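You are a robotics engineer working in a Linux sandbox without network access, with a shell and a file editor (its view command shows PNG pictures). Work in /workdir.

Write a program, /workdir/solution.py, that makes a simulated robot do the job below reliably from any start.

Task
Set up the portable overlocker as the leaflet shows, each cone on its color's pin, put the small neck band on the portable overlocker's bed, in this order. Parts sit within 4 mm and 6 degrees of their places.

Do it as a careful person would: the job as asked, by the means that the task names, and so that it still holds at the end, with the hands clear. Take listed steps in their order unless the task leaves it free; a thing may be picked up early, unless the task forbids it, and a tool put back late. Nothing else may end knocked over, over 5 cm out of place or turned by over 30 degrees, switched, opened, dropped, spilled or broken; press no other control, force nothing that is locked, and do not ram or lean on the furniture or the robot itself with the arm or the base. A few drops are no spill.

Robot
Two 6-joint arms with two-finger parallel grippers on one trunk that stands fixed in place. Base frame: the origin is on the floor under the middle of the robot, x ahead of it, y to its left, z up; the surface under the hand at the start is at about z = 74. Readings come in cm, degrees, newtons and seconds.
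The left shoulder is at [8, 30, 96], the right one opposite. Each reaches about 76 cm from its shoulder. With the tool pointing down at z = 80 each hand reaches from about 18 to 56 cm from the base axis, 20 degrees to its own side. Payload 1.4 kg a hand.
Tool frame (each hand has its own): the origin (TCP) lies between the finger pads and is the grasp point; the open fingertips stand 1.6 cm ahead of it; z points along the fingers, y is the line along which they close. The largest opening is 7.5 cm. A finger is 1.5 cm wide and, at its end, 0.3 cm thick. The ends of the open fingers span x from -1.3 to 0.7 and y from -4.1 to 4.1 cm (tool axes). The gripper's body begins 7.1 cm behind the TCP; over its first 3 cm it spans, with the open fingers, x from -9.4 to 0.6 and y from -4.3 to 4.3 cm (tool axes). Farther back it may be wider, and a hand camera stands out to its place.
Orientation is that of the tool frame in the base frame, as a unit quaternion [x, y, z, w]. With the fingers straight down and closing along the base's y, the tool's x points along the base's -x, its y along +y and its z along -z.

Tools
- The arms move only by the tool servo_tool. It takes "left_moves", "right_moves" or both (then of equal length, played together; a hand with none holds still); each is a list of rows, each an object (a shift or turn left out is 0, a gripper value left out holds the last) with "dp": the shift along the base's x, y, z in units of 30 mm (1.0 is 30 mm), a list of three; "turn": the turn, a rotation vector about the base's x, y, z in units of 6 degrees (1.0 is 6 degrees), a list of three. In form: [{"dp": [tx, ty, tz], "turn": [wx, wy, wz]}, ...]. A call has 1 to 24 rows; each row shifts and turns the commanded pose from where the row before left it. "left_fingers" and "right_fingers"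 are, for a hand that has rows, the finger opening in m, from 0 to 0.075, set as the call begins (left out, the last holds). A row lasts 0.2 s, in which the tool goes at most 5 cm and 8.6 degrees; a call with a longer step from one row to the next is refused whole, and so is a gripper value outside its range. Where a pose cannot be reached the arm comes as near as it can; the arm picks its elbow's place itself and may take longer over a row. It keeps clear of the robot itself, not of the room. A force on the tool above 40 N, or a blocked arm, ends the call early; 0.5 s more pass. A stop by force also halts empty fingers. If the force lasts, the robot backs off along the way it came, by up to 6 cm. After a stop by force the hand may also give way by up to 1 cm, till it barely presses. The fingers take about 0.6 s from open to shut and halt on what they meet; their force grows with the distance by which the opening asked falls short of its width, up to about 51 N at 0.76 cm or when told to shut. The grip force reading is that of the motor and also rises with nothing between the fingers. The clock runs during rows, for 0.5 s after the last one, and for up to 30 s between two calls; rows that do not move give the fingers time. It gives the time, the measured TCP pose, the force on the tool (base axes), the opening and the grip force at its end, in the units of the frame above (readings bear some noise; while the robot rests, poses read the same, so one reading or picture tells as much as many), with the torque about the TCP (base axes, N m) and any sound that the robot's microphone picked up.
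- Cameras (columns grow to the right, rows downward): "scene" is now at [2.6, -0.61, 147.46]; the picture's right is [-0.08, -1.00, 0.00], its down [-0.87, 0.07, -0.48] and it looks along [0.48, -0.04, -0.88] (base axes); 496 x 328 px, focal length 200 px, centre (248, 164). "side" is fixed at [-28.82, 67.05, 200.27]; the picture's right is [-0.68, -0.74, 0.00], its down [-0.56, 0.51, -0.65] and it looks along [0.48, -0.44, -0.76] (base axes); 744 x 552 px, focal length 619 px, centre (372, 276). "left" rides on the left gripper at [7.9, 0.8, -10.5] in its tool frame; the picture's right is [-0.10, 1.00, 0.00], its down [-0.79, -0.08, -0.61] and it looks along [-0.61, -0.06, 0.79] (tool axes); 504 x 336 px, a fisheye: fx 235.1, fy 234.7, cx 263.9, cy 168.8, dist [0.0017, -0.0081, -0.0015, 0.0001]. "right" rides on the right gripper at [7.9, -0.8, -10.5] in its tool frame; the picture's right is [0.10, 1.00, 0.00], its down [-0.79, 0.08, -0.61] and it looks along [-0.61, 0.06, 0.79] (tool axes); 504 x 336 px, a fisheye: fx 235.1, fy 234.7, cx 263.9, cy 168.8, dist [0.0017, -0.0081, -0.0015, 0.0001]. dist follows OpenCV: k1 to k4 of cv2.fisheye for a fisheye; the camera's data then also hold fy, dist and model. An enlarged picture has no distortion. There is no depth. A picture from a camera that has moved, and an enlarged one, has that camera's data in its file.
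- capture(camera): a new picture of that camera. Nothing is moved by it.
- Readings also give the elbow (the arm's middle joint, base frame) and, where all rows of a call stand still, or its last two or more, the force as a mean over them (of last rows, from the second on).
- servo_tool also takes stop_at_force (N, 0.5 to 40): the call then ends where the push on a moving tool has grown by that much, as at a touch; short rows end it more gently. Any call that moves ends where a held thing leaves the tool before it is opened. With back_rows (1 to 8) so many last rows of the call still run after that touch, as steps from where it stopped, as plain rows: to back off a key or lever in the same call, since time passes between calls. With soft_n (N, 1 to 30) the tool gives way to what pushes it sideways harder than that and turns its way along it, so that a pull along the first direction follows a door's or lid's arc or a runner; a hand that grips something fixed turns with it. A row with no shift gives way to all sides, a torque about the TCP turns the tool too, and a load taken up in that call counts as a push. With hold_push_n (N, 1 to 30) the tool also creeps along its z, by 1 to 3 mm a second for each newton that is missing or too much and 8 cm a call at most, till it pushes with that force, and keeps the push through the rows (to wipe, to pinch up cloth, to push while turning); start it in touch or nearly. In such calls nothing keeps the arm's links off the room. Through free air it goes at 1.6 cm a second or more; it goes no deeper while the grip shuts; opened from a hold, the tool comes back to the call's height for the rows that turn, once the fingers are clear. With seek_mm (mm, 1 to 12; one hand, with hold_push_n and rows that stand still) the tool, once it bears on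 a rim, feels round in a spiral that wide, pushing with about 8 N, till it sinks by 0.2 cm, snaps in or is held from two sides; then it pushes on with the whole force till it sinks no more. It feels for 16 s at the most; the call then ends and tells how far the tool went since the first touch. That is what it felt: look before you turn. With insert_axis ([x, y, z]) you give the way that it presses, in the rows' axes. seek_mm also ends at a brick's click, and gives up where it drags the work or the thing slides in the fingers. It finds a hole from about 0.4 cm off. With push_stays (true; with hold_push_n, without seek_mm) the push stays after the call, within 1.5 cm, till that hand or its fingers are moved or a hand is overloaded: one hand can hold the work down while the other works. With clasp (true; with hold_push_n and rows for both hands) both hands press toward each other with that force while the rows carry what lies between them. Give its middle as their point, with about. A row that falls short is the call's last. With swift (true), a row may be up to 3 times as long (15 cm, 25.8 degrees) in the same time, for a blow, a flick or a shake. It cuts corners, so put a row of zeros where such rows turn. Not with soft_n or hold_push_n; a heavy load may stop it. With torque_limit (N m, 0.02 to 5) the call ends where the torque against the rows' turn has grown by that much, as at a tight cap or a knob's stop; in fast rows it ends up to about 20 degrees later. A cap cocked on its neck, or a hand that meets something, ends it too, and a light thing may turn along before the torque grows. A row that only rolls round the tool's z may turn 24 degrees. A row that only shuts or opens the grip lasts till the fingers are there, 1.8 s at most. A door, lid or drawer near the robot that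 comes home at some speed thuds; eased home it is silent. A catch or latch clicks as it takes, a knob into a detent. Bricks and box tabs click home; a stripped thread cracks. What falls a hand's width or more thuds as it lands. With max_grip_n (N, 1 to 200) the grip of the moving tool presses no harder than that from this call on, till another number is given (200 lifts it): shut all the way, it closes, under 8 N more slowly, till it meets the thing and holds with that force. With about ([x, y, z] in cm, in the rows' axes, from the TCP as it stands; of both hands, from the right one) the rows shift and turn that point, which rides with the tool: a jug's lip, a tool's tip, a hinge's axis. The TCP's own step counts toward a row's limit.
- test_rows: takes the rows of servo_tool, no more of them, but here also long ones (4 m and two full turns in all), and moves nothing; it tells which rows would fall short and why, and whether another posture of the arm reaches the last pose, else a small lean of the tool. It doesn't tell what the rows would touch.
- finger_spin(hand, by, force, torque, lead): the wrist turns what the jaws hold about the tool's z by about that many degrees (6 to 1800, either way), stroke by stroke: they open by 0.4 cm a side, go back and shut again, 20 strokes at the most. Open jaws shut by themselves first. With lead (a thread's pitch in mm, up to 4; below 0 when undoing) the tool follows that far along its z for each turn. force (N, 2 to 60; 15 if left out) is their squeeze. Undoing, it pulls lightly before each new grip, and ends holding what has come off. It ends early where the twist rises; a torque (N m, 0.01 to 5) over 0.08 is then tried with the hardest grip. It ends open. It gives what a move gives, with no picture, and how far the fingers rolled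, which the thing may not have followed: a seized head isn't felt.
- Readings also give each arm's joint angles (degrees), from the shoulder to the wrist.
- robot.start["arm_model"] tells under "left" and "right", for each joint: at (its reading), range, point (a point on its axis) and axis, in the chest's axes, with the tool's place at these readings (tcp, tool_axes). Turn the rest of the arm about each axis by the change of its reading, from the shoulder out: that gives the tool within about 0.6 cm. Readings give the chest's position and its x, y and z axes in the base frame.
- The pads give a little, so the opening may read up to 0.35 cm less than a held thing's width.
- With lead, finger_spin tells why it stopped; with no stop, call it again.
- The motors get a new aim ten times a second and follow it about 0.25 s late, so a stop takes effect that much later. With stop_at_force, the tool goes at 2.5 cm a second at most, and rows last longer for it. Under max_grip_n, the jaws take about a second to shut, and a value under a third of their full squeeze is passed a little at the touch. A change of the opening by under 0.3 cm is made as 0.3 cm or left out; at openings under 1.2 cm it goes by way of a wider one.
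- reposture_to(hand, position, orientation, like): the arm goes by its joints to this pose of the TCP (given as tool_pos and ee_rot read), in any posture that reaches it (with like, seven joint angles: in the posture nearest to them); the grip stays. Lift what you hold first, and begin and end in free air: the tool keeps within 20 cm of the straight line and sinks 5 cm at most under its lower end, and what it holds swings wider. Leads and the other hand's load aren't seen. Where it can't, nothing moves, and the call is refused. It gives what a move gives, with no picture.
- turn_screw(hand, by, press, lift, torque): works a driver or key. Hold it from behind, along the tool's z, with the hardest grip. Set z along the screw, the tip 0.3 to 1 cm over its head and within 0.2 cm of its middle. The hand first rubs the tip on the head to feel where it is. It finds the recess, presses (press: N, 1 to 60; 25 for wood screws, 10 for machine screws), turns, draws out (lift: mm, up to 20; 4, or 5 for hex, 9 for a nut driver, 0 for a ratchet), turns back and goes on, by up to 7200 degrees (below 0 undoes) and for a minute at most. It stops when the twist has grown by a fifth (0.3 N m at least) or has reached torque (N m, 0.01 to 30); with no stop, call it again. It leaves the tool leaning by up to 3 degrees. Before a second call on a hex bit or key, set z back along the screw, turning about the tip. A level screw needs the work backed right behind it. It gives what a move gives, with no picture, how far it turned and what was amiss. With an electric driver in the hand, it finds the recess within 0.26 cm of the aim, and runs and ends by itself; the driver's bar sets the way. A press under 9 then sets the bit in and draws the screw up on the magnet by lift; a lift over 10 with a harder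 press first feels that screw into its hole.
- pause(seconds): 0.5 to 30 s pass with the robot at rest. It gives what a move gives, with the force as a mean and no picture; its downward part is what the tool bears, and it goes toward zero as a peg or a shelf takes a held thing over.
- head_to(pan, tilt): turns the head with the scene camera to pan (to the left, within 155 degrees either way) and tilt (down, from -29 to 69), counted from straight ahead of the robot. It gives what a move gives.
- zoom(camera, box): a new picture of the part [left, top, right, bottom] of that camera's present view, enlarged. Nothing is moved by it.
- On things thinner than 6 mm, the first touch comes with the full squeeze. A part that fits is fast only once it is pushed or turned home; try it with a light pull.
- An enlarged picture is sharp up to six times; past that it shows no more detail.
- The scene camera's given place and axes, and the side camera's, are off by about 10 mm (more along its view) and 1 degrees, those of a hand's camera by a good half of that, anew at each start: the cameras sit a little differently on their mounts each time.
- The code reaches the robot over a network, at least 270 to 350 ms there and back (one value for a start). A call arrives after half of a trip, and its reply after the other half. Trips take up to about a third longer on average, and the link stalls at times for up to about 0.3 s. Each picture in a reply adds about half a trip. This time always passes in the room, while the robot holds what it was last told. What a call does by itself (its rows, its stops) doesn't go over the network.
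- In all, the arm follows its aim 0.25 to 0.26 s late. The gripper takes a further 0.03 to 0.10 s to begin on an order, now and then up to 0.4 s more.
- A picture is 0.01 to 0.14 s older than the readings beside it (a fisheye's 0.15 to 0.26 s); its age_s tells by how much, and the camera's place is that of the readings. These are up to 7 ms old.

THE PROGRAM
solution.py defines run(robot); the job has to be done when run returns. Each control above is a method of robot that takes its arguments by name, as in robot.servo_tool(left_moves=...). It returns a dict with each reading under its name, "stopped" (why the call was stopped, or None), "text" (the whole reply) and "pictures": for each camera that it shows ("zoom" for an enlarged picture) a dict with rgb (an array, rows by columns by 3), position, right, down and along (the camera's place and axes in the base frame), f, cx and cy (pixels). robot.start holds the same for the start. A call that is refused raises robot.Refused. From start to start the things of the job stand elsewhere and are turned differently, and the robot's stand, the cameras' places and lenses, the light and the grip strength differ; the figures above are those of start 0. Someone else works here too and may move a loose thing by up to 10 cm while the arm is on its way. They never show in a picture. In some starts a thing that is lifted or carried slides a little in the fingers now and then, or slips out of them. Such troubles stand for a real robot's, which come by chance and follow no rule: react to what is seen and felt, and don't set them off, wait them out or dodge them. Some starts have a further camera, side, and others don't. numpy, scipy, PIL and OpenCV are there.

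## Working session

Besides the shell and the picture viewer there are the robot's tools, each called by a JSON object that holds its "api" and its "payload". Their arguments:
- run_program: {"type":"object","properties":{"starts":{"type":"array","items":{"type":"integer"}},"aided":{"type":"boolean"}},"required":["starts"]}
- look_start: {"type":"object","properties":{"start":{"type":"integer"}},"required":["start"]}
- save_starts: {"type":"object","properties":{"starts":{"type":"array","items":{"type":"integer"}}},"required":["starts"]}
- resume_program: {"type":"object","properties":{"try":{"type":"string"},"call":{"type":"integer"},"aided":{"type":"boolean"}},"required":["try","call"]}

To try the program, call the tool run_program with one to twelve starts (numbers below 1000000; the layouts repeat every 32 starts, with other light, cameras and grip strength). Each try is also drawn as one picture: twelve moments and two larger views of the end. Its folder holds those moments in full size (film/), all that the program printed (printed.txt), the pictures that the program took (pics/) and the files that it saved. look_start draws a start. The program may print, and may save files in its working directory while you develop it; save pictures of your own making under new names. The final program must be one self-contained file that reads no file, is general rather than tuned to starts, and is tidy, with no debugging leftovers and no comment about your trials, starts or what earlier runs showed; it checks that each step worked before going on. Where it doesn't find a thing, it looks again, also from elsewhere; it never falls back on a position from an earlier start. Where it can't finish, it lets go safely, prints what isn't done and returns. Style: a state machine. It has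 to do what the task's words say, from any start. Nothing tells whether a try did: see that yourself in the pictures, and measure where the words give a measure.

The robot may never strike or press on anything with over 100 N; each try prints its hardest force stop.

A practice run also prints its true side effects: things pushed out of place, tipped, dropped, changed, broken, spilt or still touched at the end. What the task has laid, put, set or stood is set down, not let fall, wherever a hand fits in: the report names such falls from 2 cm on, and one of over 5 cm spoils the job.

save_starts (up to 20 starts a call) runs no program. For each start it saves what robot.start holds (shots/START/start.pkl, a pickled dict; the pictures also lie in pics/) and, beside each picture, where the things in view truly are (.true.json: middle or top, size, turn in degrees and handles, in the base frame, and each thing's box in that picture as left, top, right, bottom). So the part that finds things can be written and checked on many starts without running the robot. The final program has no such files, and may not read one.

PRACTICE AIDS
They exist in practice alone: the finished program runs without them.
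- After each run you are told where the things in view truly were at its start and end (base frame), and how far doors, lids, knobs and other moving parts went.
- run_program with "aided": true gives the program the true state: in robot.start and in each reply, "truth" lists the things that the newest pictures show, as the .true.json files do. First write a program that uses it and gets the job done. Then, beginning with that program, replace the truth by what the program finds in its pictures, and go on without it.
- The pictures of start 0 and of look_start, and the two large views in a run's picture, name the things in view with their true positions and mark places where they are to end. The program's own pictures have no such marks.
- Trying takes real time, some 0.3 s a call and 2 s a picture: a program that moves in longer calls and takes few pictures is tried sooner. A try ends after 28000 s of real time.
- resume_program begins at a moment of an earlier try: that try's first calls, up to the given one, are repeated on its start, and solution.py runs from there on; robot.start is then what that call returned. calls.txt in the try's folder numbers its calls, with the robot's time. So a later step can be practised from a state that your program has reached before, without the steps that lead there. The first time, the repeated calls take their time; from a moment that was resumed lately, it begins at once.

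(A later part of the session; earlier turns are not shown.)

{"api": "run_program", "payload": {"starts": [17,18,15,22], "aided": true}}

```text
start 17: the program ran to its end; ended at 264 s after 143 calls; force stops 0; side effects: none; picture: runs/034_start17/film.png
truly, at the start (base frame, cm): cone holder middle [27.5, 32.8, 76.5], turned 90.0 degrees; thread cone middle [51.5, 24.0, 80.4], turned 90.0 degrees; cone holder middle [27.5, 24.2, 76.5], turned 90.0 degrees; thread cone middle [44.2, 32.7, 80.4], turned 92.0 degrees; cone holder middle [34.5, 32.8, 76.5], turned 90.0 degrees; thread cone middle [61.6, 25.5, 79.6], turned 144.0 degrees; cone holder middle [34.5, 24.2, 76.5], turned 90.0 degrees; thread cone middle [42.5, 24.0, 80.4], turned 90.0 degrees; thread tree middle [51.7, -40.2, 89.0], turned -9.0 degrees; bed extension middle [54.1, -25.5, 78.4], turned -99.0 degrees; trim catcher middle [52.8, -33.6, 76.8], turned -9.0 degrees; small neck band middle [31.5, -29.3, 74.2], its own corners [[28.0, -37.2, 74.1], [34.6, -37.3, 74.1], [34.9, -37.2, 74.2], [28.3, -37.2, 74.3]], 55% lying open; portable overlocker's bed top [31.7, -3.3, 83.5], turned 0.0 degrees; cone board middle [40.0, 28.5, 75.1], turned -90.0 degrees; fittings board middle [52.9, -32.6, 76.0], turned -99.0 degrees; grey cardigan middle [54.5, 50.9, 76.8], its own corners (two of the hem, then the upper outer ends) [[55.3, 58.3, 74.3], [61.5, 43.0, 74.3], [54.4, 45.4, 74.5], [48.8, 51.1, 74.2]], the middle of its top edge [60.3, 53.6, 74.2], 16% lying open
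truly, at the end (base frame, cm): cone holder middle [27.5, 32.8, 76.5], turned 90.0 degrees; thread cone middle [51.5, 24.0, 80.4], turned 90.0 degrees; cone holder middle [27.5, 24.2, 76.5], turned 90.0 degrees; thread cone middle [44.2, 32.7, 80.4], turned 92.0 degrees; cone holder middle [34.5, 32.8, 76.5], turned 90.0 degrees; thread cone middle [61.6, 25.5, 79.6], turned 144.0 degrees; cone holder middle [34.5, 24.2, 76.5], turned 90.0 degrees; thread cone middle [42.5, 24.0, 80.4], turned 90.0 degrees; thread tree middle [51.7, -40.2, 89.0], turned -9.0 degrees; bed extension middle [35.5, -18.2, 77.2], turned 151.0 degrees; trim catcher middle [52.8, -33.6, 76.8], turned -9.0 degrees; small neck band middle [31.6, -29.4, 74.2], its own corners [[28.1, -37.3, 74.1], [34.7, -37.4, 74.1], [35.0, -37.3, 74.2], [28.3, -37.4, 74.3]], 57% lying open; portable overlocker's bed top [31.7, -3.3, 83.5], turned 0.0 degrees
setback: the right arm did not arrive
setback: the bed extension has slipped out
setback: the grasp missed the bed extension
setback: the grasp missed the bed extension
setback: the grasp missed the bed extension
not done: bed extension, trim catcher, cone holder, cone holder, cone holder, cone holder, blue cone, green cone, red cone, yellow cone, thread tree, neck band
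real 150s, cpu 38s, 143 calls, 604 MB

start 18: the program ran to its end; ended at 342 s after 209 calls; force stops 0; side effects: none; picture: runs/034_start18/film.png
truly, at the start (base frame, cm): cone holder middle [32.5, 27.8, 76.5], turned 90.0 degrees; thread cone middle [66.5, 21.8, 79.6], turned 111.0 degrees; cone holder middle [32.5, 19.2, 76.5], turned 90.0 degrees; thread cone middle [47.5, 28.0, 80.4], turned 90.0 degrees; cone holder middle [46.9, 36.0, 75.7], turned -3.0 degrees; thread cone middle [54.7, 29.6, 80.4], turned 97.0 degrees; cone holder middle [39.5, 19.2, 76.5], turned 90.0 degrees; thread cone middle [47.5, 19.0, 80.4], turned 90.0 degrees; thread tree middle [58.9, -44.6, 89.0], turned -1.0 degrees; bed extension middle [59.0, -29.7, 78.4], turned -91.0 degrees; trim catcher middle [58.9, -37.9, 76.8], turned -1.0 degrees; small neck band middle [36.5, -34.3, 74.2], its own corners [[33.0, -42.2, 74.1], [39.6, -42.3, 74.1], [39.9, -42.2, 74.2], [33.3, -42.2, 74.3]], 55% lying open; portable overlocker's bed top [36.7, -8.3, 83.5], turned 0.0 degrees; cone board middle [45.0, 23.5, 75.1], turned -90.0 degrees; grey cardigan middle [59.5, 45.9, 76.8], its own corners (two of the hem, then the upper outer ends) [[60.3, 53.3, 74.3], [66.5, 38.0, 74.3], [59.4, 40.4, 74.5], [53.8, 46.1, 74.2]], the middle of its top edge [65.3, 48.6, 74.2], 16% lying open; orange shorts middle [57.5, -59.5, 78.2], its own corners (two of the hem, then the upper outer ends) [[52.7, -56.7, 74.1], [56.1, -65.1, 74.1], [61.3, -61.9, 74.4], [61.2, -57.0, 74.1]], the middle of its top edge [64.9, -57.5, 74.2], 19% lying open
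truly, at the end (base frame, cm): cone holder middle [32.5, 27.8, 76.5], turned 90.0 degrees; thread cone middle [66.5, 21.8, 79.6], turned 111.0 degrees; cone holder middle [32.5, 19.2, 76.5], turned 90.0 degrees; thread cone middle [47.5, 28.0, 80.4], turned 90.0 degrees; cone holder middle [46.9, 36.0, 75.7], turned -3.0 degrees; thread cone middle [54.7, 29.6, 80.4], turned 97.0 degrees; cone holder middle [39.5, 19.2, 76.5], turned 90.0 degrees; thread cone middle [47.5, 19.0, 80.4], turned 90.0 degrees; thread tree middle [58.9, -44.6, 89.0], turned -1.0 degrees; bed extension middle [34.7, -8.2, 79.8], turned 0.0 degrees; trim catcher middle [58.9, -37.9, 76.8], turned -1.0 degrees; small neck band middle [36.5, -34.3, 74.2], its own corners [[33.0, -42.2, 74.1], [39.6, -42.3, 74.1], [39.9, -42.2, 74.2], [33.3, -42.2, 74.3]], 55% lying open; portable overlocker's bed top [36.7, -8.3, 83.5], turned 0.0 degrees
setback: the bed extension has not dropped into its seat
setback: no way to bring the trim catcher to its place
setback: no way to bring the trim catcher to its place
setback: no way to bring the trim catcher to its place
setback: no way to bring the trim catcher to its place
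setback: no way to bring the trim catcher to its place
not done: trim catcher, cone holder, cone holder, cone holder, cone holder, blue cone, green cone, red cone, yellow cone, thread tree, neck band
real 223s, cpu 61s, 209 calls, 597 MB

start 15: the program ran to its end; ended at 442 s after 243 calls; force stops 0; side effects: none; picture: runs/034_start15/film.png
truly, at the start (base frame, cm): cone holder middle [32.5, 37.8, 76.5], turned 90.0 degrees; thread cone middle [65.2, 30.8, 79.6], turned -55.0 degrees; cone holder middle [32.5, 29.2, 76.5], turned 90.0 degrees; thread cone middle [47.5, 38.0, 80.4], turned 90.0 degrees; cone holder middle [39.5, 37.8, 76.5], turned 90.0 degrees; thread cone middle [56.5, 38.0, 80.4], turned 90.0 degrees; cone holder middle [39.5, 29.2, 76.5], turned 90.0 degrees; thread cone middle [48.9, 28.4, 80.4], turned 17.0 degrees; thread tree middle [56.9, -35.6, 89.0], turned -7.0 degrees; bed extension middle [58.7, -20.7, 78.4], turned -97.0 degrees; trim catcher middle [57.7, -28.9, 76.8], turned -7.0 degrees; small neck band middle [36.5, -24.3, 74.2], its own corners [[33.0, -32.2, 74.1], [39.6, -32.3, 74.1], [39.9, -32.2, 74.2], [33.3, -32.2, 74.3]], 55% lying open; portable overlocker's bed top [36.7, 1.7, 83.5], turned 0.0 degrees; fittings board middle [57.8, -27.9, 76.0], turned -97.0 degrees; orange shorts middle [57.5, -49.5, 78.2], its own corners (two of the hem, then the upper outer ends) [[52.7, -46.7, 74.1], [56.1, -55.1, 74.1], [61.3, -51.9, 74.4], [61.2, -47.0, 74.1]], the middle of its top edge [64.9, -47.5, 74.2], 19% lying open; cone board middle [45.0, 33.5, 75.1], turned -90.0 degrees
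truly, at the end (base frame, cm): cone holder middle [32.5, 37.8, 76.5], turned 90.0 degrees; thread cone middle [65.2, 30.8, 79.6], turned -55.0 degrees; cone holder middle [32.5, 29.2, 76.5], turned 90.0 degrees; thread cone middle [47.5, 38.0, 80.4], turned 90.0 degrees; cone holder middle [39.5, 37.8, 76.5], turned 90.0 degrees; thread cone middle [56.5, 38.0, 80.4], turned 90.0 degrees; cone holder middle [39.5, 29.2, 76.5], turned 90.0 degrees; thread cone middle [48.9, 28.4, 80.4], turned 17.0 degrees; thread tree middle [56.9, -35.6, 89.0], turned -7.0 degrees; bed extension middle [34.6, 1.7, 79.8], turned 0.0 degrees; trim catcher middle [57.3, -10.9, 77.2], turned 0.0 degrees; small neck band middle [36.5, -24.3, 74.2], its own corners [[33.0, -32.2, 74.1], [39.6, -32.3, 74.1], [39.9, -32.2, 74.2], [33.3, -32.2, 74.3]], 55% lying open; portable overlocker's bed top [36.7, 1.7, 83.5], turned 0.0 degrees; portable overlocker middle [48.5, 4.5, 86.7], turned 0.0 degrees; fittings board middle [57.8, -27.9, 76.0], turned -97.0 degrees; overlocker leaflet middle [88.9, -20.2, 87.3], turned -87.0 degrees
setback: the bed extension has not dropped into its seat
setback: the trim catcher is not where it was
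not done: cone holder, cone holder, cone holder, cone holder, blue cone, green cone, red cone, yellow cone, thread tree, neck band
real 264s, cpu 56s, 243 calls, 593 MB

start 22: the program ran to its end; ended at 387 s after 224 calls; force stops 0; side effects: none; picture: runs/034_start22/film.png
truly, at the start (base frame, cm): cone holder middle [22.5, 57.8, 76.5], turned 90.0 degrees; thread cone middle [46.5, 49.0, 80.4], turned 90.0 degrees; cone holder middle [22.5, 49.2, 76.5], turned 90.0 degrees; thread cone middle [37.9, 60.7, 80.4], turned -158.0 degrees; cone holder middle [25.3, 66.8, 75.7], turned 100.0 degrees; thread cone middle [49.2, 57.5, 80.4], turned -125.0 degrees; cone holder middle [29.5, 49.2, 76.5], turned 90.0 degrees; thread cone middle [37.5, 49.0, 80.4], turned 90.0 degrees; thread tree middle [45.4, -16.9, 89.0], turned -1.0 degrees; bed extension middle [45.8, -1.9, 78.4], turned -91.0 degrees; trim catcher middle [45.6, -10.1, 76.8], turned -1.0 degrees; small neck band middle [26.5, -4.3, 74.2], its own corners [[23.0, -12.2, 74.1], [29.6, -12.3, 74.1], [29.9, -12.2, 74.2], [23.3, -12.2, 74.3]], 55% lying open; portable overlocker's bed top [26.7, 21.7, 83.5], turned 0.0 degrees; orange shorts middle [47.5, -29.5, 78.2], its own corners (two of the hem, then the upper outer ends) [[42.7, -26.7, 74.1], [46.1, -35.1, 74.1], [51.3, -31.9, 74.4], [51.2, -27.0, 74.1]], the middle of its top edge [54.9, -27.5, 74.2], 19% lying open; cone board middle [35.0, 53.5, 75.1], turned -90.0 degrees; fittings board middle [45.6, -9.1, 76.0], turned -91.0 degrees
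truly, at the end (base frame, cm): cone holder middle [22.5, 57.8, 76.5], turned 90.0 degrees; thread cone middle [46.5, 49.0, 80.4], turned 90.0 degrees; cone holder middle [22.5, 49.2, 76.5], turned 90.0 degrees; thread cone middle [37.9, 60.7, 80.4], turned -158.0 degrees; cone holder middle [25.3, 66.8, 75.7], turned 100.0 degrees; thread cone middle [49.2, 57.5, 80.4], turned -125.0 degrees; cone holder middle [29.5, 49.2, 76.5], turned 90.0 degrees; thread cone middle [37.5, 49.0, 80.4], turned 90.0 degrees; thread tree middle [45.8, -17.3, 89.0], turned -1.0 degrees; bed extension middle [24.6, 21.8, 79.8], turned 0.0 degrees; trim catcher middle [47.4, 8.8, 77.2], turned 0.0 degrees; small neck band middle [26.5, -4.3, 74.2], its own corners [[23.0, -12.2, 74.1], [29.6, -12.3, 74.1], [29.9, -12.2, 74.2], [23.3, -12.2, 74.3]], 55% lying open; portable overlocker's bed top [26.7, 21.7, 83.5], turned 0.0 degrees; portable overlocker middle [38.5, 24.5, 86.7], turned 0.0 degrees; fittings board middle [45.6, -9.1, 76.0], turned -91.0 degrees; overlocker leaflet middle [77.0, 8.6, 87.3], turned -83.0 degrees
setback: the bed extension has not dropped into its seat
not done: cone holder, cone holder, cone holder, cone holder, blue cone, green cone, red cone, yellow cone, thread tree, neck band
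real 232s, cpu 47s, 224 calls, 596 MB
```

```bash
cd /workdir && wc -l src/*.py && ls dev runs && dev/sm 034
```

```text
    99 src/a_math.py
   261 src/b_shapes.py
   314 src/c_vision.py
    80 src/d_models.py
   160 src/e_arm.py
   117 src/f_parts.py
   300 src/g_plan.py
   181 src/h_survey.py
   233 src/i_robot.py
   321 src/j_bench.py
   228 src/k_skills.py
   235 src/l_job.py
  2529 total
dev:
aid.py
arm1.py
arm2.py
ba1.py
ba2.py
bench.py
bias.py
build.py
catch.py
chk.py
dbg.py
ed.py
feas.py
feas2.py
fing1.py
grip0.py
kin0.py
lg
lib.py
mach0.py
mbench.py
mont.py
off.py
pfit.py
pick0.py
reheld.py
replay.py
sm
sv.py
svtest.py
view0.py
x1.py
x10.py
x11.py
x12.py
x13.py
x2.py
x3.py
x4.py
x5.py
x6.py
x7.py
x8.py
x9.py
x_ext.py

runs:
029_start16
030_start1
030_start10
030_start11
030_start13
030_start2
030_start3
030_start4
030_start5
030_start6
030_start7
030_start8
030_start9
031_start10
032_start1
032_start10
032_start12
032_start14
032_start15
032_start16
032_start4
032_start5
033_start17
033_start18
033_start19
033_start20
033_start21
033_start22
033_start23
033_start24
033_start25
033_start26
034_start15
034_start17
034_start18
034_start22
## 034_start15 not done: cone holder, cone holder, cone holder, cone holder, blue cone, green cone, red cone, yellow cone, thread tree, neck band real 264s, cpu 56s,
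[77] !! SETBACK the bed extension has not dropped into its seat
[87] == PLAN bed extension 4.6 right w5.5 [ 35.64 -29.86 125.73] None 1.2(t19 h-7) via [ 35.58 -44.48 74. ] 150/0 
[150] == PLAN trim catcher 2.1 right w0.25 [ 56.66 -28.87 74.22] 0.3(t20 h-8) 0.3(t20 h-30) via [ 35.58 -40.48 74. ] 150/0 
[185] !! SETBACK the trim catcher is not where it was
## 034_start17 not done: bed extension, trim catcher, cone holder, cone holder, cone holder, cone holder, blue cone, green cone, red cone, yellow cone, thread tree, 
[72] STOPPED stopped in row 13 (right hand): the held thing left the tool
[72] MISS joints [31.3 -2.8 84.64 77.53 5.42 17.81] path [[7, 39, 80, 38, 7, 11], [31, -2, 85, 77, 5, 18], [32, -4, 86, 78, 6, 19]
[72] !! SETBACK the right arm did not arrive
[81] !! SETBACK the bed extension has slipped out
[98] !! SETBACK the grasp missed the bed extension
[116] !! SETBACK the grasp missed the bed extension
[141] !! SETBACK the grasp missed the bed extension
## 034_start18 not done: trim catcher, cone holder, cone holder, cone holder, cone holder, blue cone, green cone, red cone, yellow cone, thread tree, neck band real 
[98] !! SETBACK the bed extension has not dropped into its seat
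[108] == PLAN bed extension 4.3 right w5.5 [ 38.68 -31.05 123.67] None 0.9(t24 h-25) via [ 37.25 -55.53 74. ] 120/0 
[181] !! SETBACK no way to bring the trim catcher to its place
[188] !! SETBACK no way to bring the trim catcher to its place
[195] !! SETBACK no way to bring the trim catcher to its place
[202] !! SETBACK no way to bring the trim catcher to its place
[209] !! SETBACK no way to bring the trim catcher to its place
## 034_start22 not done: cone holder, cone holder, cone holder, cone holder, blue cone, green cone, red cone, yellow cone, thread tree, neck band real 232s, cpu 47s,
[99] !! SETBACK the bed extension has not dropped into its seat
[147] == PLAN trim catcher 2.5 left w0.25 [ 45.48 -12.06 74.44] 0.4(t40 h-3) 0.3(t40 h-60) via [ 27.28 -22.14 74. ] 120/0 
```

```bash
cd /workdir && cat src/f_parts.py src/g_plan.py
```

```text
# --------------------------------------------------------------------------- how each thing is taken

SHUT = 0.12  # fingers closer than this hold nothing


class Grasp:
    """A tool pose in a part's frame; the fingers meet it at width and come with gap to spare on each side.

    Its cost counts always, its sway only when the part is seated with it.
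    """

    def __init__(self, spot, R, width, cost, gap=1.0, finger_point=(-0.1, 0, 1.1), sway=0.0):
        self.pose = Pose(spot - R @ finger_point, R)
        self.width, self.cost, self.sway = width, cost, sway
        self.opening = min(width + 2 * gap, MAX_OPENING)

    def holds(self, opening):
        return max(self.width - 0.8, SHUT) < opening < self.width + 0.8

    def at(self, pose):
        """The same grasp as it truly came about."""
        other = copy(self)
        other.pose = pose
        return other


class Kind:
    """What all parts of one sort have in common.

    It is known by the shape that shows most of its colour; falls are the turns by which it may lie otherwise than upright.
    A part with a stand cannot stand upright without it; one that is let go with its lean falls upright.
    """

    def __init__(self, shapes, turns, grasps, lift, squeeze, showy=0, falls=(), lean=None, stand=None, soft=False):
        self.body, self.grasps, self.lift, self.squeeze = Body(shapes), grasps, lift, squeeze
        self.round, self.stand, self.soft = turns > 2, stand, soft
        self.symmetries = about(2, np.arange(turns) * 360 / turns)
        low, high = self.body.bounds()
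        self.middle, self.skin = (low + high) / 2, skin_points(self.body)
        self.showy, self.colour = shapes[showy], shapes[showy].colour.replace('pale', 'white')
        self.mark = (self.showy.low + self.showy.high) / 2
        self.rests = [self.touching(turn) for turn in (0, *falls)]
        self.leans = [self.touching(lean)] if lean else []

    def touching(self, turn):
        """The pose in which the part, turned by so much about its x, touches the level zero."""
        R = spin(turn * X)
        return Pose(-min(self.skin @ R[2]) * Z, R)

    def settled(self, pose):
        """How the part lies after it is let go on the table in this pose."""
        return upright(pose(self.middle) * (X + Y) + min(pose(self.skin)[:, 2]) * Z) if 10 < pose.tilt < 60 else pose

    def turnings(self, rest, step):
        """The distinct orientations of a rest, in steps about the vertical."""
        period = 360 if 1 < rest.tilt < 179 else step if self.round else 180
        return about(2, np.arange(0, period, step)) @ rest.R


def skin_points(body):
    """Points spread over the body's edges and sides."""
    eyes = 500 * np.array([X, Y, X + Y, X - Y, Z + 0.01 * X])
    points = np.vstack([s.outline(eye)[:, :3] for s in body.shapes if s.weight for eye in eyes])
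    chosen, room = [], np.full(len(points), np.inf)
    while room.max() > 1.1:
        chosen.append(points[room.argmax()])
        room = np.minimum(room, np.linalg.norm(points - chosen[-1], axis=1))
    return np.array(chosen)


def lean_cost(tilt, best):
    return ((tilt - best) / 60) ** 2


def holder_kind():
    grasps = [Grasp(1.75 * Z, aimed(0, tilt), 3.3, lean_cost(tilt, 15), 0.9) for tilt in range(-90, 91, 10)]
    return Kind(holder_shapes(), 36, grasps, 3.0, 15, 1, falls=(110.6, 180), lean=38)


def cone_kind(colour):
    grasps = [Grasp(height * Z, aimed(0, tilt), width, lean_cost(tilt, 25) + cost, 0.9)
              for height, width, cost in ((7.6, 4.5, 0), (5.2, 4.95, 0.5)) for tilt in range(-80, 91, 10)]
    grasps += [Grasp(height * Z, aimed(0, sign * tilt), width, 1.5 + tilt / 100, 0.9)
               for height, width in ((5.2, 4.95), (3.4, 5.3)) for tilt in range(100, 151, 10) for sign in (1, -1)]
    return Kind(cone_shapes(colour), 36, grasps, 3.0, 20, falls=(95.5,))


def extension_kind():
    grasps = [Grasp((x, 0, 6.2), aimed(0, tilt), 5.5, lean_cost(tilt, 10) + abs(x) / 2, 0.9,
                    (0.6 if tilt >= 0 else -0.45, 0, FINGER_TIP))
              for x in (0, -2) for tilt in range(-40, 51, 10)]
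    return Kind(extension_shapes(), 2, grasps, 3.0, 45)


def catcher_kind():
    grasps = [Grasp((x, y, 2.8), aimed(0, tilt), 0.25, lean_cost(tilt, 15) + abs(x) / 6, 0.7)
              for x in (0, -1.5, -3) for y in (-2.12, 2.12) for tilt in range(-40, 61, 10)]
    grasps += [Grasp((x, y, 2.9), aimed(90, tilt), 0.25, lean_cost(tilt, 15) + 0.8 + abs(y) / 2, 0.7)
               for x in (-5.37, 5.37) for y in (0, -0.5) for tilt in range(-40, 51, 5)]
    return Kind(catcher_shapes(), 2, grasps, 3.0, 30)


def tree_kind():
    grasps = [Grasp((x, 0, 27.9), aimed(0, tilt), 1.4, lean_cost(tilt, 30) + abs(x) / 3, 1.1, (-0.3, 0, 0.8), 4.0)
              for x in (0, -2.6) for tilt in range(-40, 81, 10)]
    grasps += [Grasp(height * Z, aimed(yaw, tilt), width, lean_cost(tilt, 70) + cost, 1.0, (-0.4, 0, depth))
               for height, width, depth, cost in ((15.0, 1.45, 0.3, 0), (11.0, 0.9, 0.7, 0.5))
               for yaw in range(0, 180, 10) for tilt in (55, 62, 69, 76, 83, 90)]
    return Kind(tree_shapes(), 2, grasps, 5.5, 45, 5, stand=block_shapes())


def band_kind():
    grasps = [Grasp(0.5 * Z, aimed(0, tilt), 0.6, lean_cost(tilt, 0), 3.4, (0.6 if tilt >= 0 else -0.45, 0, FINGER_TIP))
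              for tilt in range(-30, 41, 10)]
    return Kind(band_shapes(), 2, grasps, 6.0, 45, soft=True)


# --------------------------------------------------------------------------- planning

FAR = 3.0  # clearance beyond this counts for nothing


class Reach:
    """One arm's geometry: its true tool pose is its reading plus error modes whose sizes are learnt on the way."""

    def __init__(self, side):
        self.side = side
        count = Posture(side, np.zeros(6)).error_modes().shape[-1]
        self.errors, self.doubt = np.r_[USUAL_SAG, np.zeros(count - 2)], np.eye(count)

    def true_poses(self, posture):
        twists = posture.error_modes() @ self.errors
        return posture.p + twists[:, :3], spins(twists[:, 3:]) @ posture.R

    def joints_to(self, p, R):
        """The joint readings at which the tool truly has these poses, and their room to their limits."""
        joints, room = joints_for(self.side, p, R)
        for _ in range(2):
            twists = Posture(self.side, joints).error_modes() @ self.errors
            joints, room = joints_for(self.side, p - twists[:, :3], spins(-twists[:, 3:]) @ R)
        return joints, room

    def balls(self, joints, opening, load=None):
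        """Centres and radii of the links, the hand and the points of its load, for each row of joints."""
        posture = Posture(self.side, joints)
        p, R = self.true_poses(posture)
        hand = hand_balls(self.side, round(opening, 1))
        if load is not None:
            hand = np.vstack([hand, np.c_[load, np.zeros(len(load))]])
        centres = p[:, None] + hand[:, :3] @ R.transpose(0, 2, 1)
        return np.concatenate([posture.link_balls(), centres], 1), np.r_[LINK_RADII, hand[:, 3]]

    def body(self, joints, opening):
        """The arm as an obstacle to the other one."""
        centres, radii = self.balls(joints, opening)
        chosen = radii > 0.35
        return Body([Balls(centres[0, chosen], radii[chosen] + 1.0)])

    def clearance(self, joints, opening, obstacles, load=None, part=None):
        """The least gap to the obstacles and the arm's own foot; a part may lie closer, between the fingers."""
        centres, radii = self.balls(joints, opening, load)
        posture = Posture(self.side, joints)
        points, sizes = centres.reshape(-1, 3), np.tile(radii, len(centres))
        distances = sizes + FAR
        for body in obstacles:
            body.limit(points, distances)
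        if part is not None:
            own = sizes + FAR
            part.limit(points, own)
            distances = np.minimum(distances, own + np.where(sizes < 0.7, 0.5, 0))
        gaps = (distances - sizes).reshape(len(centres), -1).min(1)
        foot = np.tile(arm_base(self.side), (len(centres), 1, 1))
        own = np.concatenate([foot, foot - 7 * Z, centres[:, :3]], 1)
        hand = np.arange(len(radii)) >= len(LINK_RADII) - 4
        apart = np.linalg.norm(centres[:, hand, None] - own[:, None], axis=-1) - radii[hand, None] - 6.0
        radius = ((posture.wrist - arm_base(self.side)) * posture.outward).sum(1)
        return np.min([gaps, apart.min((1, 2)), radius - 9], axis=0)


class Site:
    """A tool pose at a part, with the way by which the open hand comes or leaves."""

    def __init__(self, tool, way, cost):
        self.tool, self.way, self.cost = tool, way, cost


APPROACH = 7.0


def best_site(reach, kind, grasp, pose, rise, obstacles):
    """The best way to have the grasp on a part at this pose, such that it can rise by so much in the hand."""
    frames = pose.R @ kind.symmetries
    p, R = pose.p + frames @ grasp.pose.p, frames @ grasp.pose.R
    if joints_for(reach.side, p, R)[1].max() < -8:
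        return None
    joints, room = reach.joints_to(p, R)
    raised, raised_room = reach.joints_to(p + rise * Z, R)
    room = np.minimum(room, raised_room)
    keep = np.flatnonzero(room > 1)
    if not len(keep):
        return None
    part = kind.body.at(pose)
    gap = reach.clearance(joints[keep], grasp.opening, obstacles, part=part)
    keep, gap = keep[gap > 0.1], gap[gap > 0.1]
    if not len(keep):
        return None
    p, R, joints, raised, room = p[keep], R[keep], joints[keep], raised[keep], room[keep]
    for share in (0.3, 0.65, 1.0):
        gap = np.minimum(gap, reach.clearance(joints + share * (raised - joints), grasp.width, obstacles) - 0.2 * share)
    best = None
    for way in (-R[:, :, 2], unit(Z - R[:, :, 2]), np.tile(Z, (len(p), 1))):
        away, away_room = reach.joints_to(p + APPROACH * way, R)
        least = gap
        for share in (0.15, 0.35, 0.65, 1.0):
            along = reach.joints_to(p + share * APPROACH * way, R)[0]
            least = np.minimum(least, reach.clearance(along, grasp.opening, obstacles, part=part) - 0.3 * share)
        slack = np.minimum(room, away_room)
        cost = (3 * ramp(least, 1.3, 0.1) ** 2 + 0.3 * ramp(least, FAR, 0) + 2 * ramp(slack, 14, 1) ** 2
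                + 0.6 * (joints[:, 4] / 80) ** 2 + 0.3 * (joints[:, 5] / 110) ** 2)
        cost[(least < 0.1) | (slack < 1)] = np.inf
        k = cost.argmin()
        if cost[k] < (best.cost if best else np.inf):
            best = Site(Pose(p[k], R[k]), APPROACH * way[k], cost[k])
    return best


class Hold:
    """An arm's grasp on a part at one site; without a site the part is in the hand already."""

    def __init__(self, arm, grasp, site, cost):
        self.arm, self.grasp, self.site, self.cost = arm, grasp, site, cost

    def body(self):
        """The arm as it stands at the site."""
        joints = self.arm.joints_to(self.site.tool.p[None], self.site.tool.R[None])[0]
        return self.arm.body(joints, self.grasp.opening)


class Leg:
    """What is done in one grasp: the part is taken by the pick and brought to the target, at the place.

    The target is its seat, a spot on the table, or a pose in the air where the taker takes it over.
    """

    def __init__(self, pick, target, place, cost, final=False, taker=None):
        self.arm, self.grasp, self.pick = pick.arm, pick.grasp, pick.site
        self.target, self.place, self.cost, self.final, self.taker = target, place, cost, final, taker


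class Planner:
    """Plans how a part gets from where it is to its seat, over which it needs room to rise."""

    def __init__(self, arms, kind, start, goal, rise, obstacles, held=None):
        self.arms, self.kind, self.obstacles, self.held = arms, kind, obstacles, held
        self.start, self.goal, self.rise = start, goal, rise
        self.options = [(arm, grasp) for grasp in sorted(kind.grasps, key=lambda g: g.cost) for arm in arms]
        self.pick, self.place = lru_cache(None)(self.pick), lru_cache(None)(self.place)

    def hold(self, arm, grasp, pose, rise, cost, others=()):
        site = best_site(arm, self.kind, grasp, pose, rise, [*self.obstacles, *others])
        return site and Hold(arm, grasp, site, cost + site.cost)

    def pick(self, arm, grasp):
        return self.held or self.hold(arm, grasp, self.start, self.kind.lift, grasp.cost)

    def place(self, arm, grasp):
        return self.hold(arm, grasp, self.goal, self.rise, grasp.sway)

    def direct(self):
        best = None
        for arm, grasp in [(self.held.arm, self.held.grasp)] if self.held else self.options:
            bound = best.cost if best else np.inf
            pick = grasp.cost + grasp.sway < bound and self.pick(arm, grasp)
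            place = pick and pick.cost + grasp.sway < bound and self.place(arm, grasp)
            if place and pick.cost + place.cost < bound:
                best = Leg(pick, self.goal, place.site, pick.cost + place.cost, final=True)
        return best

    def few(self, find, extra):
        """The cheapest few holds of each arm at each width, with grasps that differ."""
        chosen = []
        for hold in sorted(filter(None, (find(*option) for option in self.options)), key=lambda h: h.cost + extra(h)):
            own = [h.grasp.pose for h in chosen if h.arm is hold.arm and h.grasp.width == hold.grasp.width]
            if len(own) < 5 and all(norm(hold.grasp.pose.twist_to(pose) * [6, 6, 6, 1, 1, 1]) > 17 for pose in own):
                chosen.append(Hold(hold.arm, hold.grasp, hold.site, hold.cost + extra(hold)))
        return chosen

    def cheapest(self, holds, pose, rise, bound, others=()):
        """The best of these holds that also serves at the pose, and how it does, if cheaper than bound."""
        best = None
        for hold in holds:
            there = hold.cost < bound and self.hold(hold.arm, hold.grasp, pose, rise, hold.cost, others)
            if there and there.cost < bound:
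                best, bound = (hold, there), there.cost
        return best or (None, None)

    def detour(self, stops, aloft, bound):
        """The first leg of the best plan with a change of grasp at one of the stops, if cheaper than bound."""
        picks = [self.held] if self.held else self.few(self.pick, lambda hold: 0)
        places = self.few(self.place, lambda hold: hold.grasp.cost)
        best, rise = None, 0.0 if aloft else self.kind.lift
        for stop, taker in product(stops, self.arms):
            takes = [hold for hold in places if hold.arm is taker]
            gives = [hold for hold in picks if not (aloft and hold.arm is taker)]
            if not takes or not gives:
                continue
            pick, down = self.cheapest(gives, stop, rise, bound - takes[0].cost)
            up = down and self.cheapest(takes, self.kind.settled(stop), rise, bound - down.cost,
                                        [down.body()] if aloft else [])[1]
            if up and aloft:
                down = self.hold(pick.arm, pick.grasp, stop, rise, pick.cost, [up.body()])
            if up and down and down.cost + up.cost < bound:
                bound = down.cost + up.cost
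                best = Leg(pick, stop, down.site, bound + DETOUR_COST, taker=up if aloft else None)
        return best

    def plan(self, table_stops, air_stops):
        best = self.direct()
        for stops, aloft in ((table_stops, False), (air_stops, True)):
            if not best or best.cost > 3.5 + 4 * (not best.final):
                best = self.detour(stops, aloft, best.cost - DETOUR_COST if best else np.inf) or best
        return best


DETOUR_COST = 1.0
JOINT_TRAVEL = np.array([0.7, 0.7, 0.6, 0.4, 0.3, 0.2])  # roughly the hand's way in cm per degree
PATH_MARGIN = 2.0


def travel(a, b):
    return np.linalg.norm((a - b) * JOINT_TRAVEL, axis=-1)


class Course:
    """The search for joint waypoints from start to goal that keep clear of the obstacles and tip the hand little."""

    def __init__(self, reach, start, goal, opening, obstacles, load):
        self.side, self.ends, self.margin = reach.side, np.array([start, goal]), PATH_MARGIN
        self.clearance = lambda joints: reach.clearance(joints, opening, obstacles, load)
        self.end_gaps, self.end_ups = self.clearance(self.ends), Posture(self.side, self.ends).R[:, 2]
        self.tipping = angle_between(*self.end_ups) + (110 if load is None else 60)

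    def strays(self, joints):
        """Whether the hand is tipped far from how it is at the ends, or the arm needlessly stretched."""
        tipped = np.degrees(np.arccos(np.clip(Posture(self.side, joints).R[:, 2] @ self.end_ups.T, -1, 1))).sum(1)
        return (tipped > self.tipping) | (joints[:, 2] < min(self.ends[:, 2].min() - 8, 45))

    def free_share(self, a, b):
        """How much of the way from a to b is clear; near the ends less room has to do."""
        count = int(travel(a, b)) + 1
        joints = a + np.outer(np.arange(1, count + 1) / count, b - a)
        needed = (self.end_gaps + 0.12 * travel(joints[:, None], self.ends)).min(1) - 0.15
        blocked = (self.clearance(joints) < np.minimum(needed, self.margin)) | self.strays(joints)
        return blocked.argmax() / count if blocked.any() else 1.0

    def passable(self, a, b):
        return self.free_share(a, b) == 1

    def arches(self):
        """Ways that go up, across and down, the shortest first."""
        ends, paths = Posture(self.side, self.ends), []
        for rise, back, level in product((4, 8, 13, 19, 26, 34), (0, 8), (0, 1)):
            heights = rise + level * (ends.p[:, 2].max() - ends.p[:, 2])
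            shifts = np.outer(heights, Z) - back * ends.outward
            (low, low_room), (high, room) = (joints_for(self.side, ends.p + k * shifts, ends.R) for k in (0.4, 1))
            if min(*low_room, *room) > 3:
                paths.append(np.array([self.ends[0], low[0], high[0], high[1], low[1], self.ends[1]]))
        return sorted(paths, key=lambda path: travel(path[1:], path[:-1]).sum())

    def landmarks(self, generator, count):
        """Random postures round the straight way, mostly over it and nearer to the robot."""
        way = Posture(self.side, self.ends[0] + generator.uniform(0, 1, (count, 1)) * (self.ends[1] - self.ends[0]))
        p = way.p + generator.uniform([-25, -15, -4], [8, 15, 30], (count, 3))
        R = spins(generator.normal(0, [10, 10, 35], (count, 3))) @ way.R
        joints, room = joints_for(self.side, p, R)
        return joints[(room > 4) & ~self.strays(joints)]

    def grown(self, generator, tries):
        """A way where two random trees from the ends meet, or None."""
        trees = [[[end]] for end in self.ends]
        for turn, target in enumerate(self.landmarks(generator, 4 * tries)[:tries]):
            joined = []
            for tree in trees[::1 if turn % 2 else -1]:
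                branch = tree[travel(np.array([path[-1] for path in tree]), target).argmin()]
                share = self.free_share(branch[-1], target)
                target = branch[-1] + (1 if share == 1 else 0.7 * share) * (target - branch[-1])
                if travel(branch[-1], target) < 1 and share < 1:
                    break
                tree.append(branch + [target])
                joined.append(share == 1)
            if joined[1:] == [True]:
                return trees[0][-1] + trees[1][-1][-2::-1]
        return None

    def shortened(self, path, generator, tries):
        path = list(path)
        for _ in range(tries):
            if len(path) > 2:
                i, j = np.sort(generator.choice(len(path) - 1, 2, replace=False))
                a, b = (path[k] + np.clip(generator.uniform(-0.5, 1.5), 0, 1) * (path[k + 1] - path[k]) for k in (i, j))
                if self.passable(a, b):
                    path = path[:i + 1] + [a, b] + path[j + 1:]
                    path = path[:1] + [q for p, q in zip(path, path[1:]) if travel(p, q) > 1e-6]
        return path

    def find(self):
        for path in [self.ends, *self.arches()]:
            if all(self.passable(path[k], path[k + 1]) for k in np.argsort(-travel(path[1:], path[:-1]))):
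                return list(path)
        generator = np.random.default_rng(0)
        for self.margin in (PATH_MARGIN, PATH_MARGIN / 2):
            path = self.grown(generator, 700)
            if path is not None:
                return self.shortened(path, generator, 40)
        return None
```

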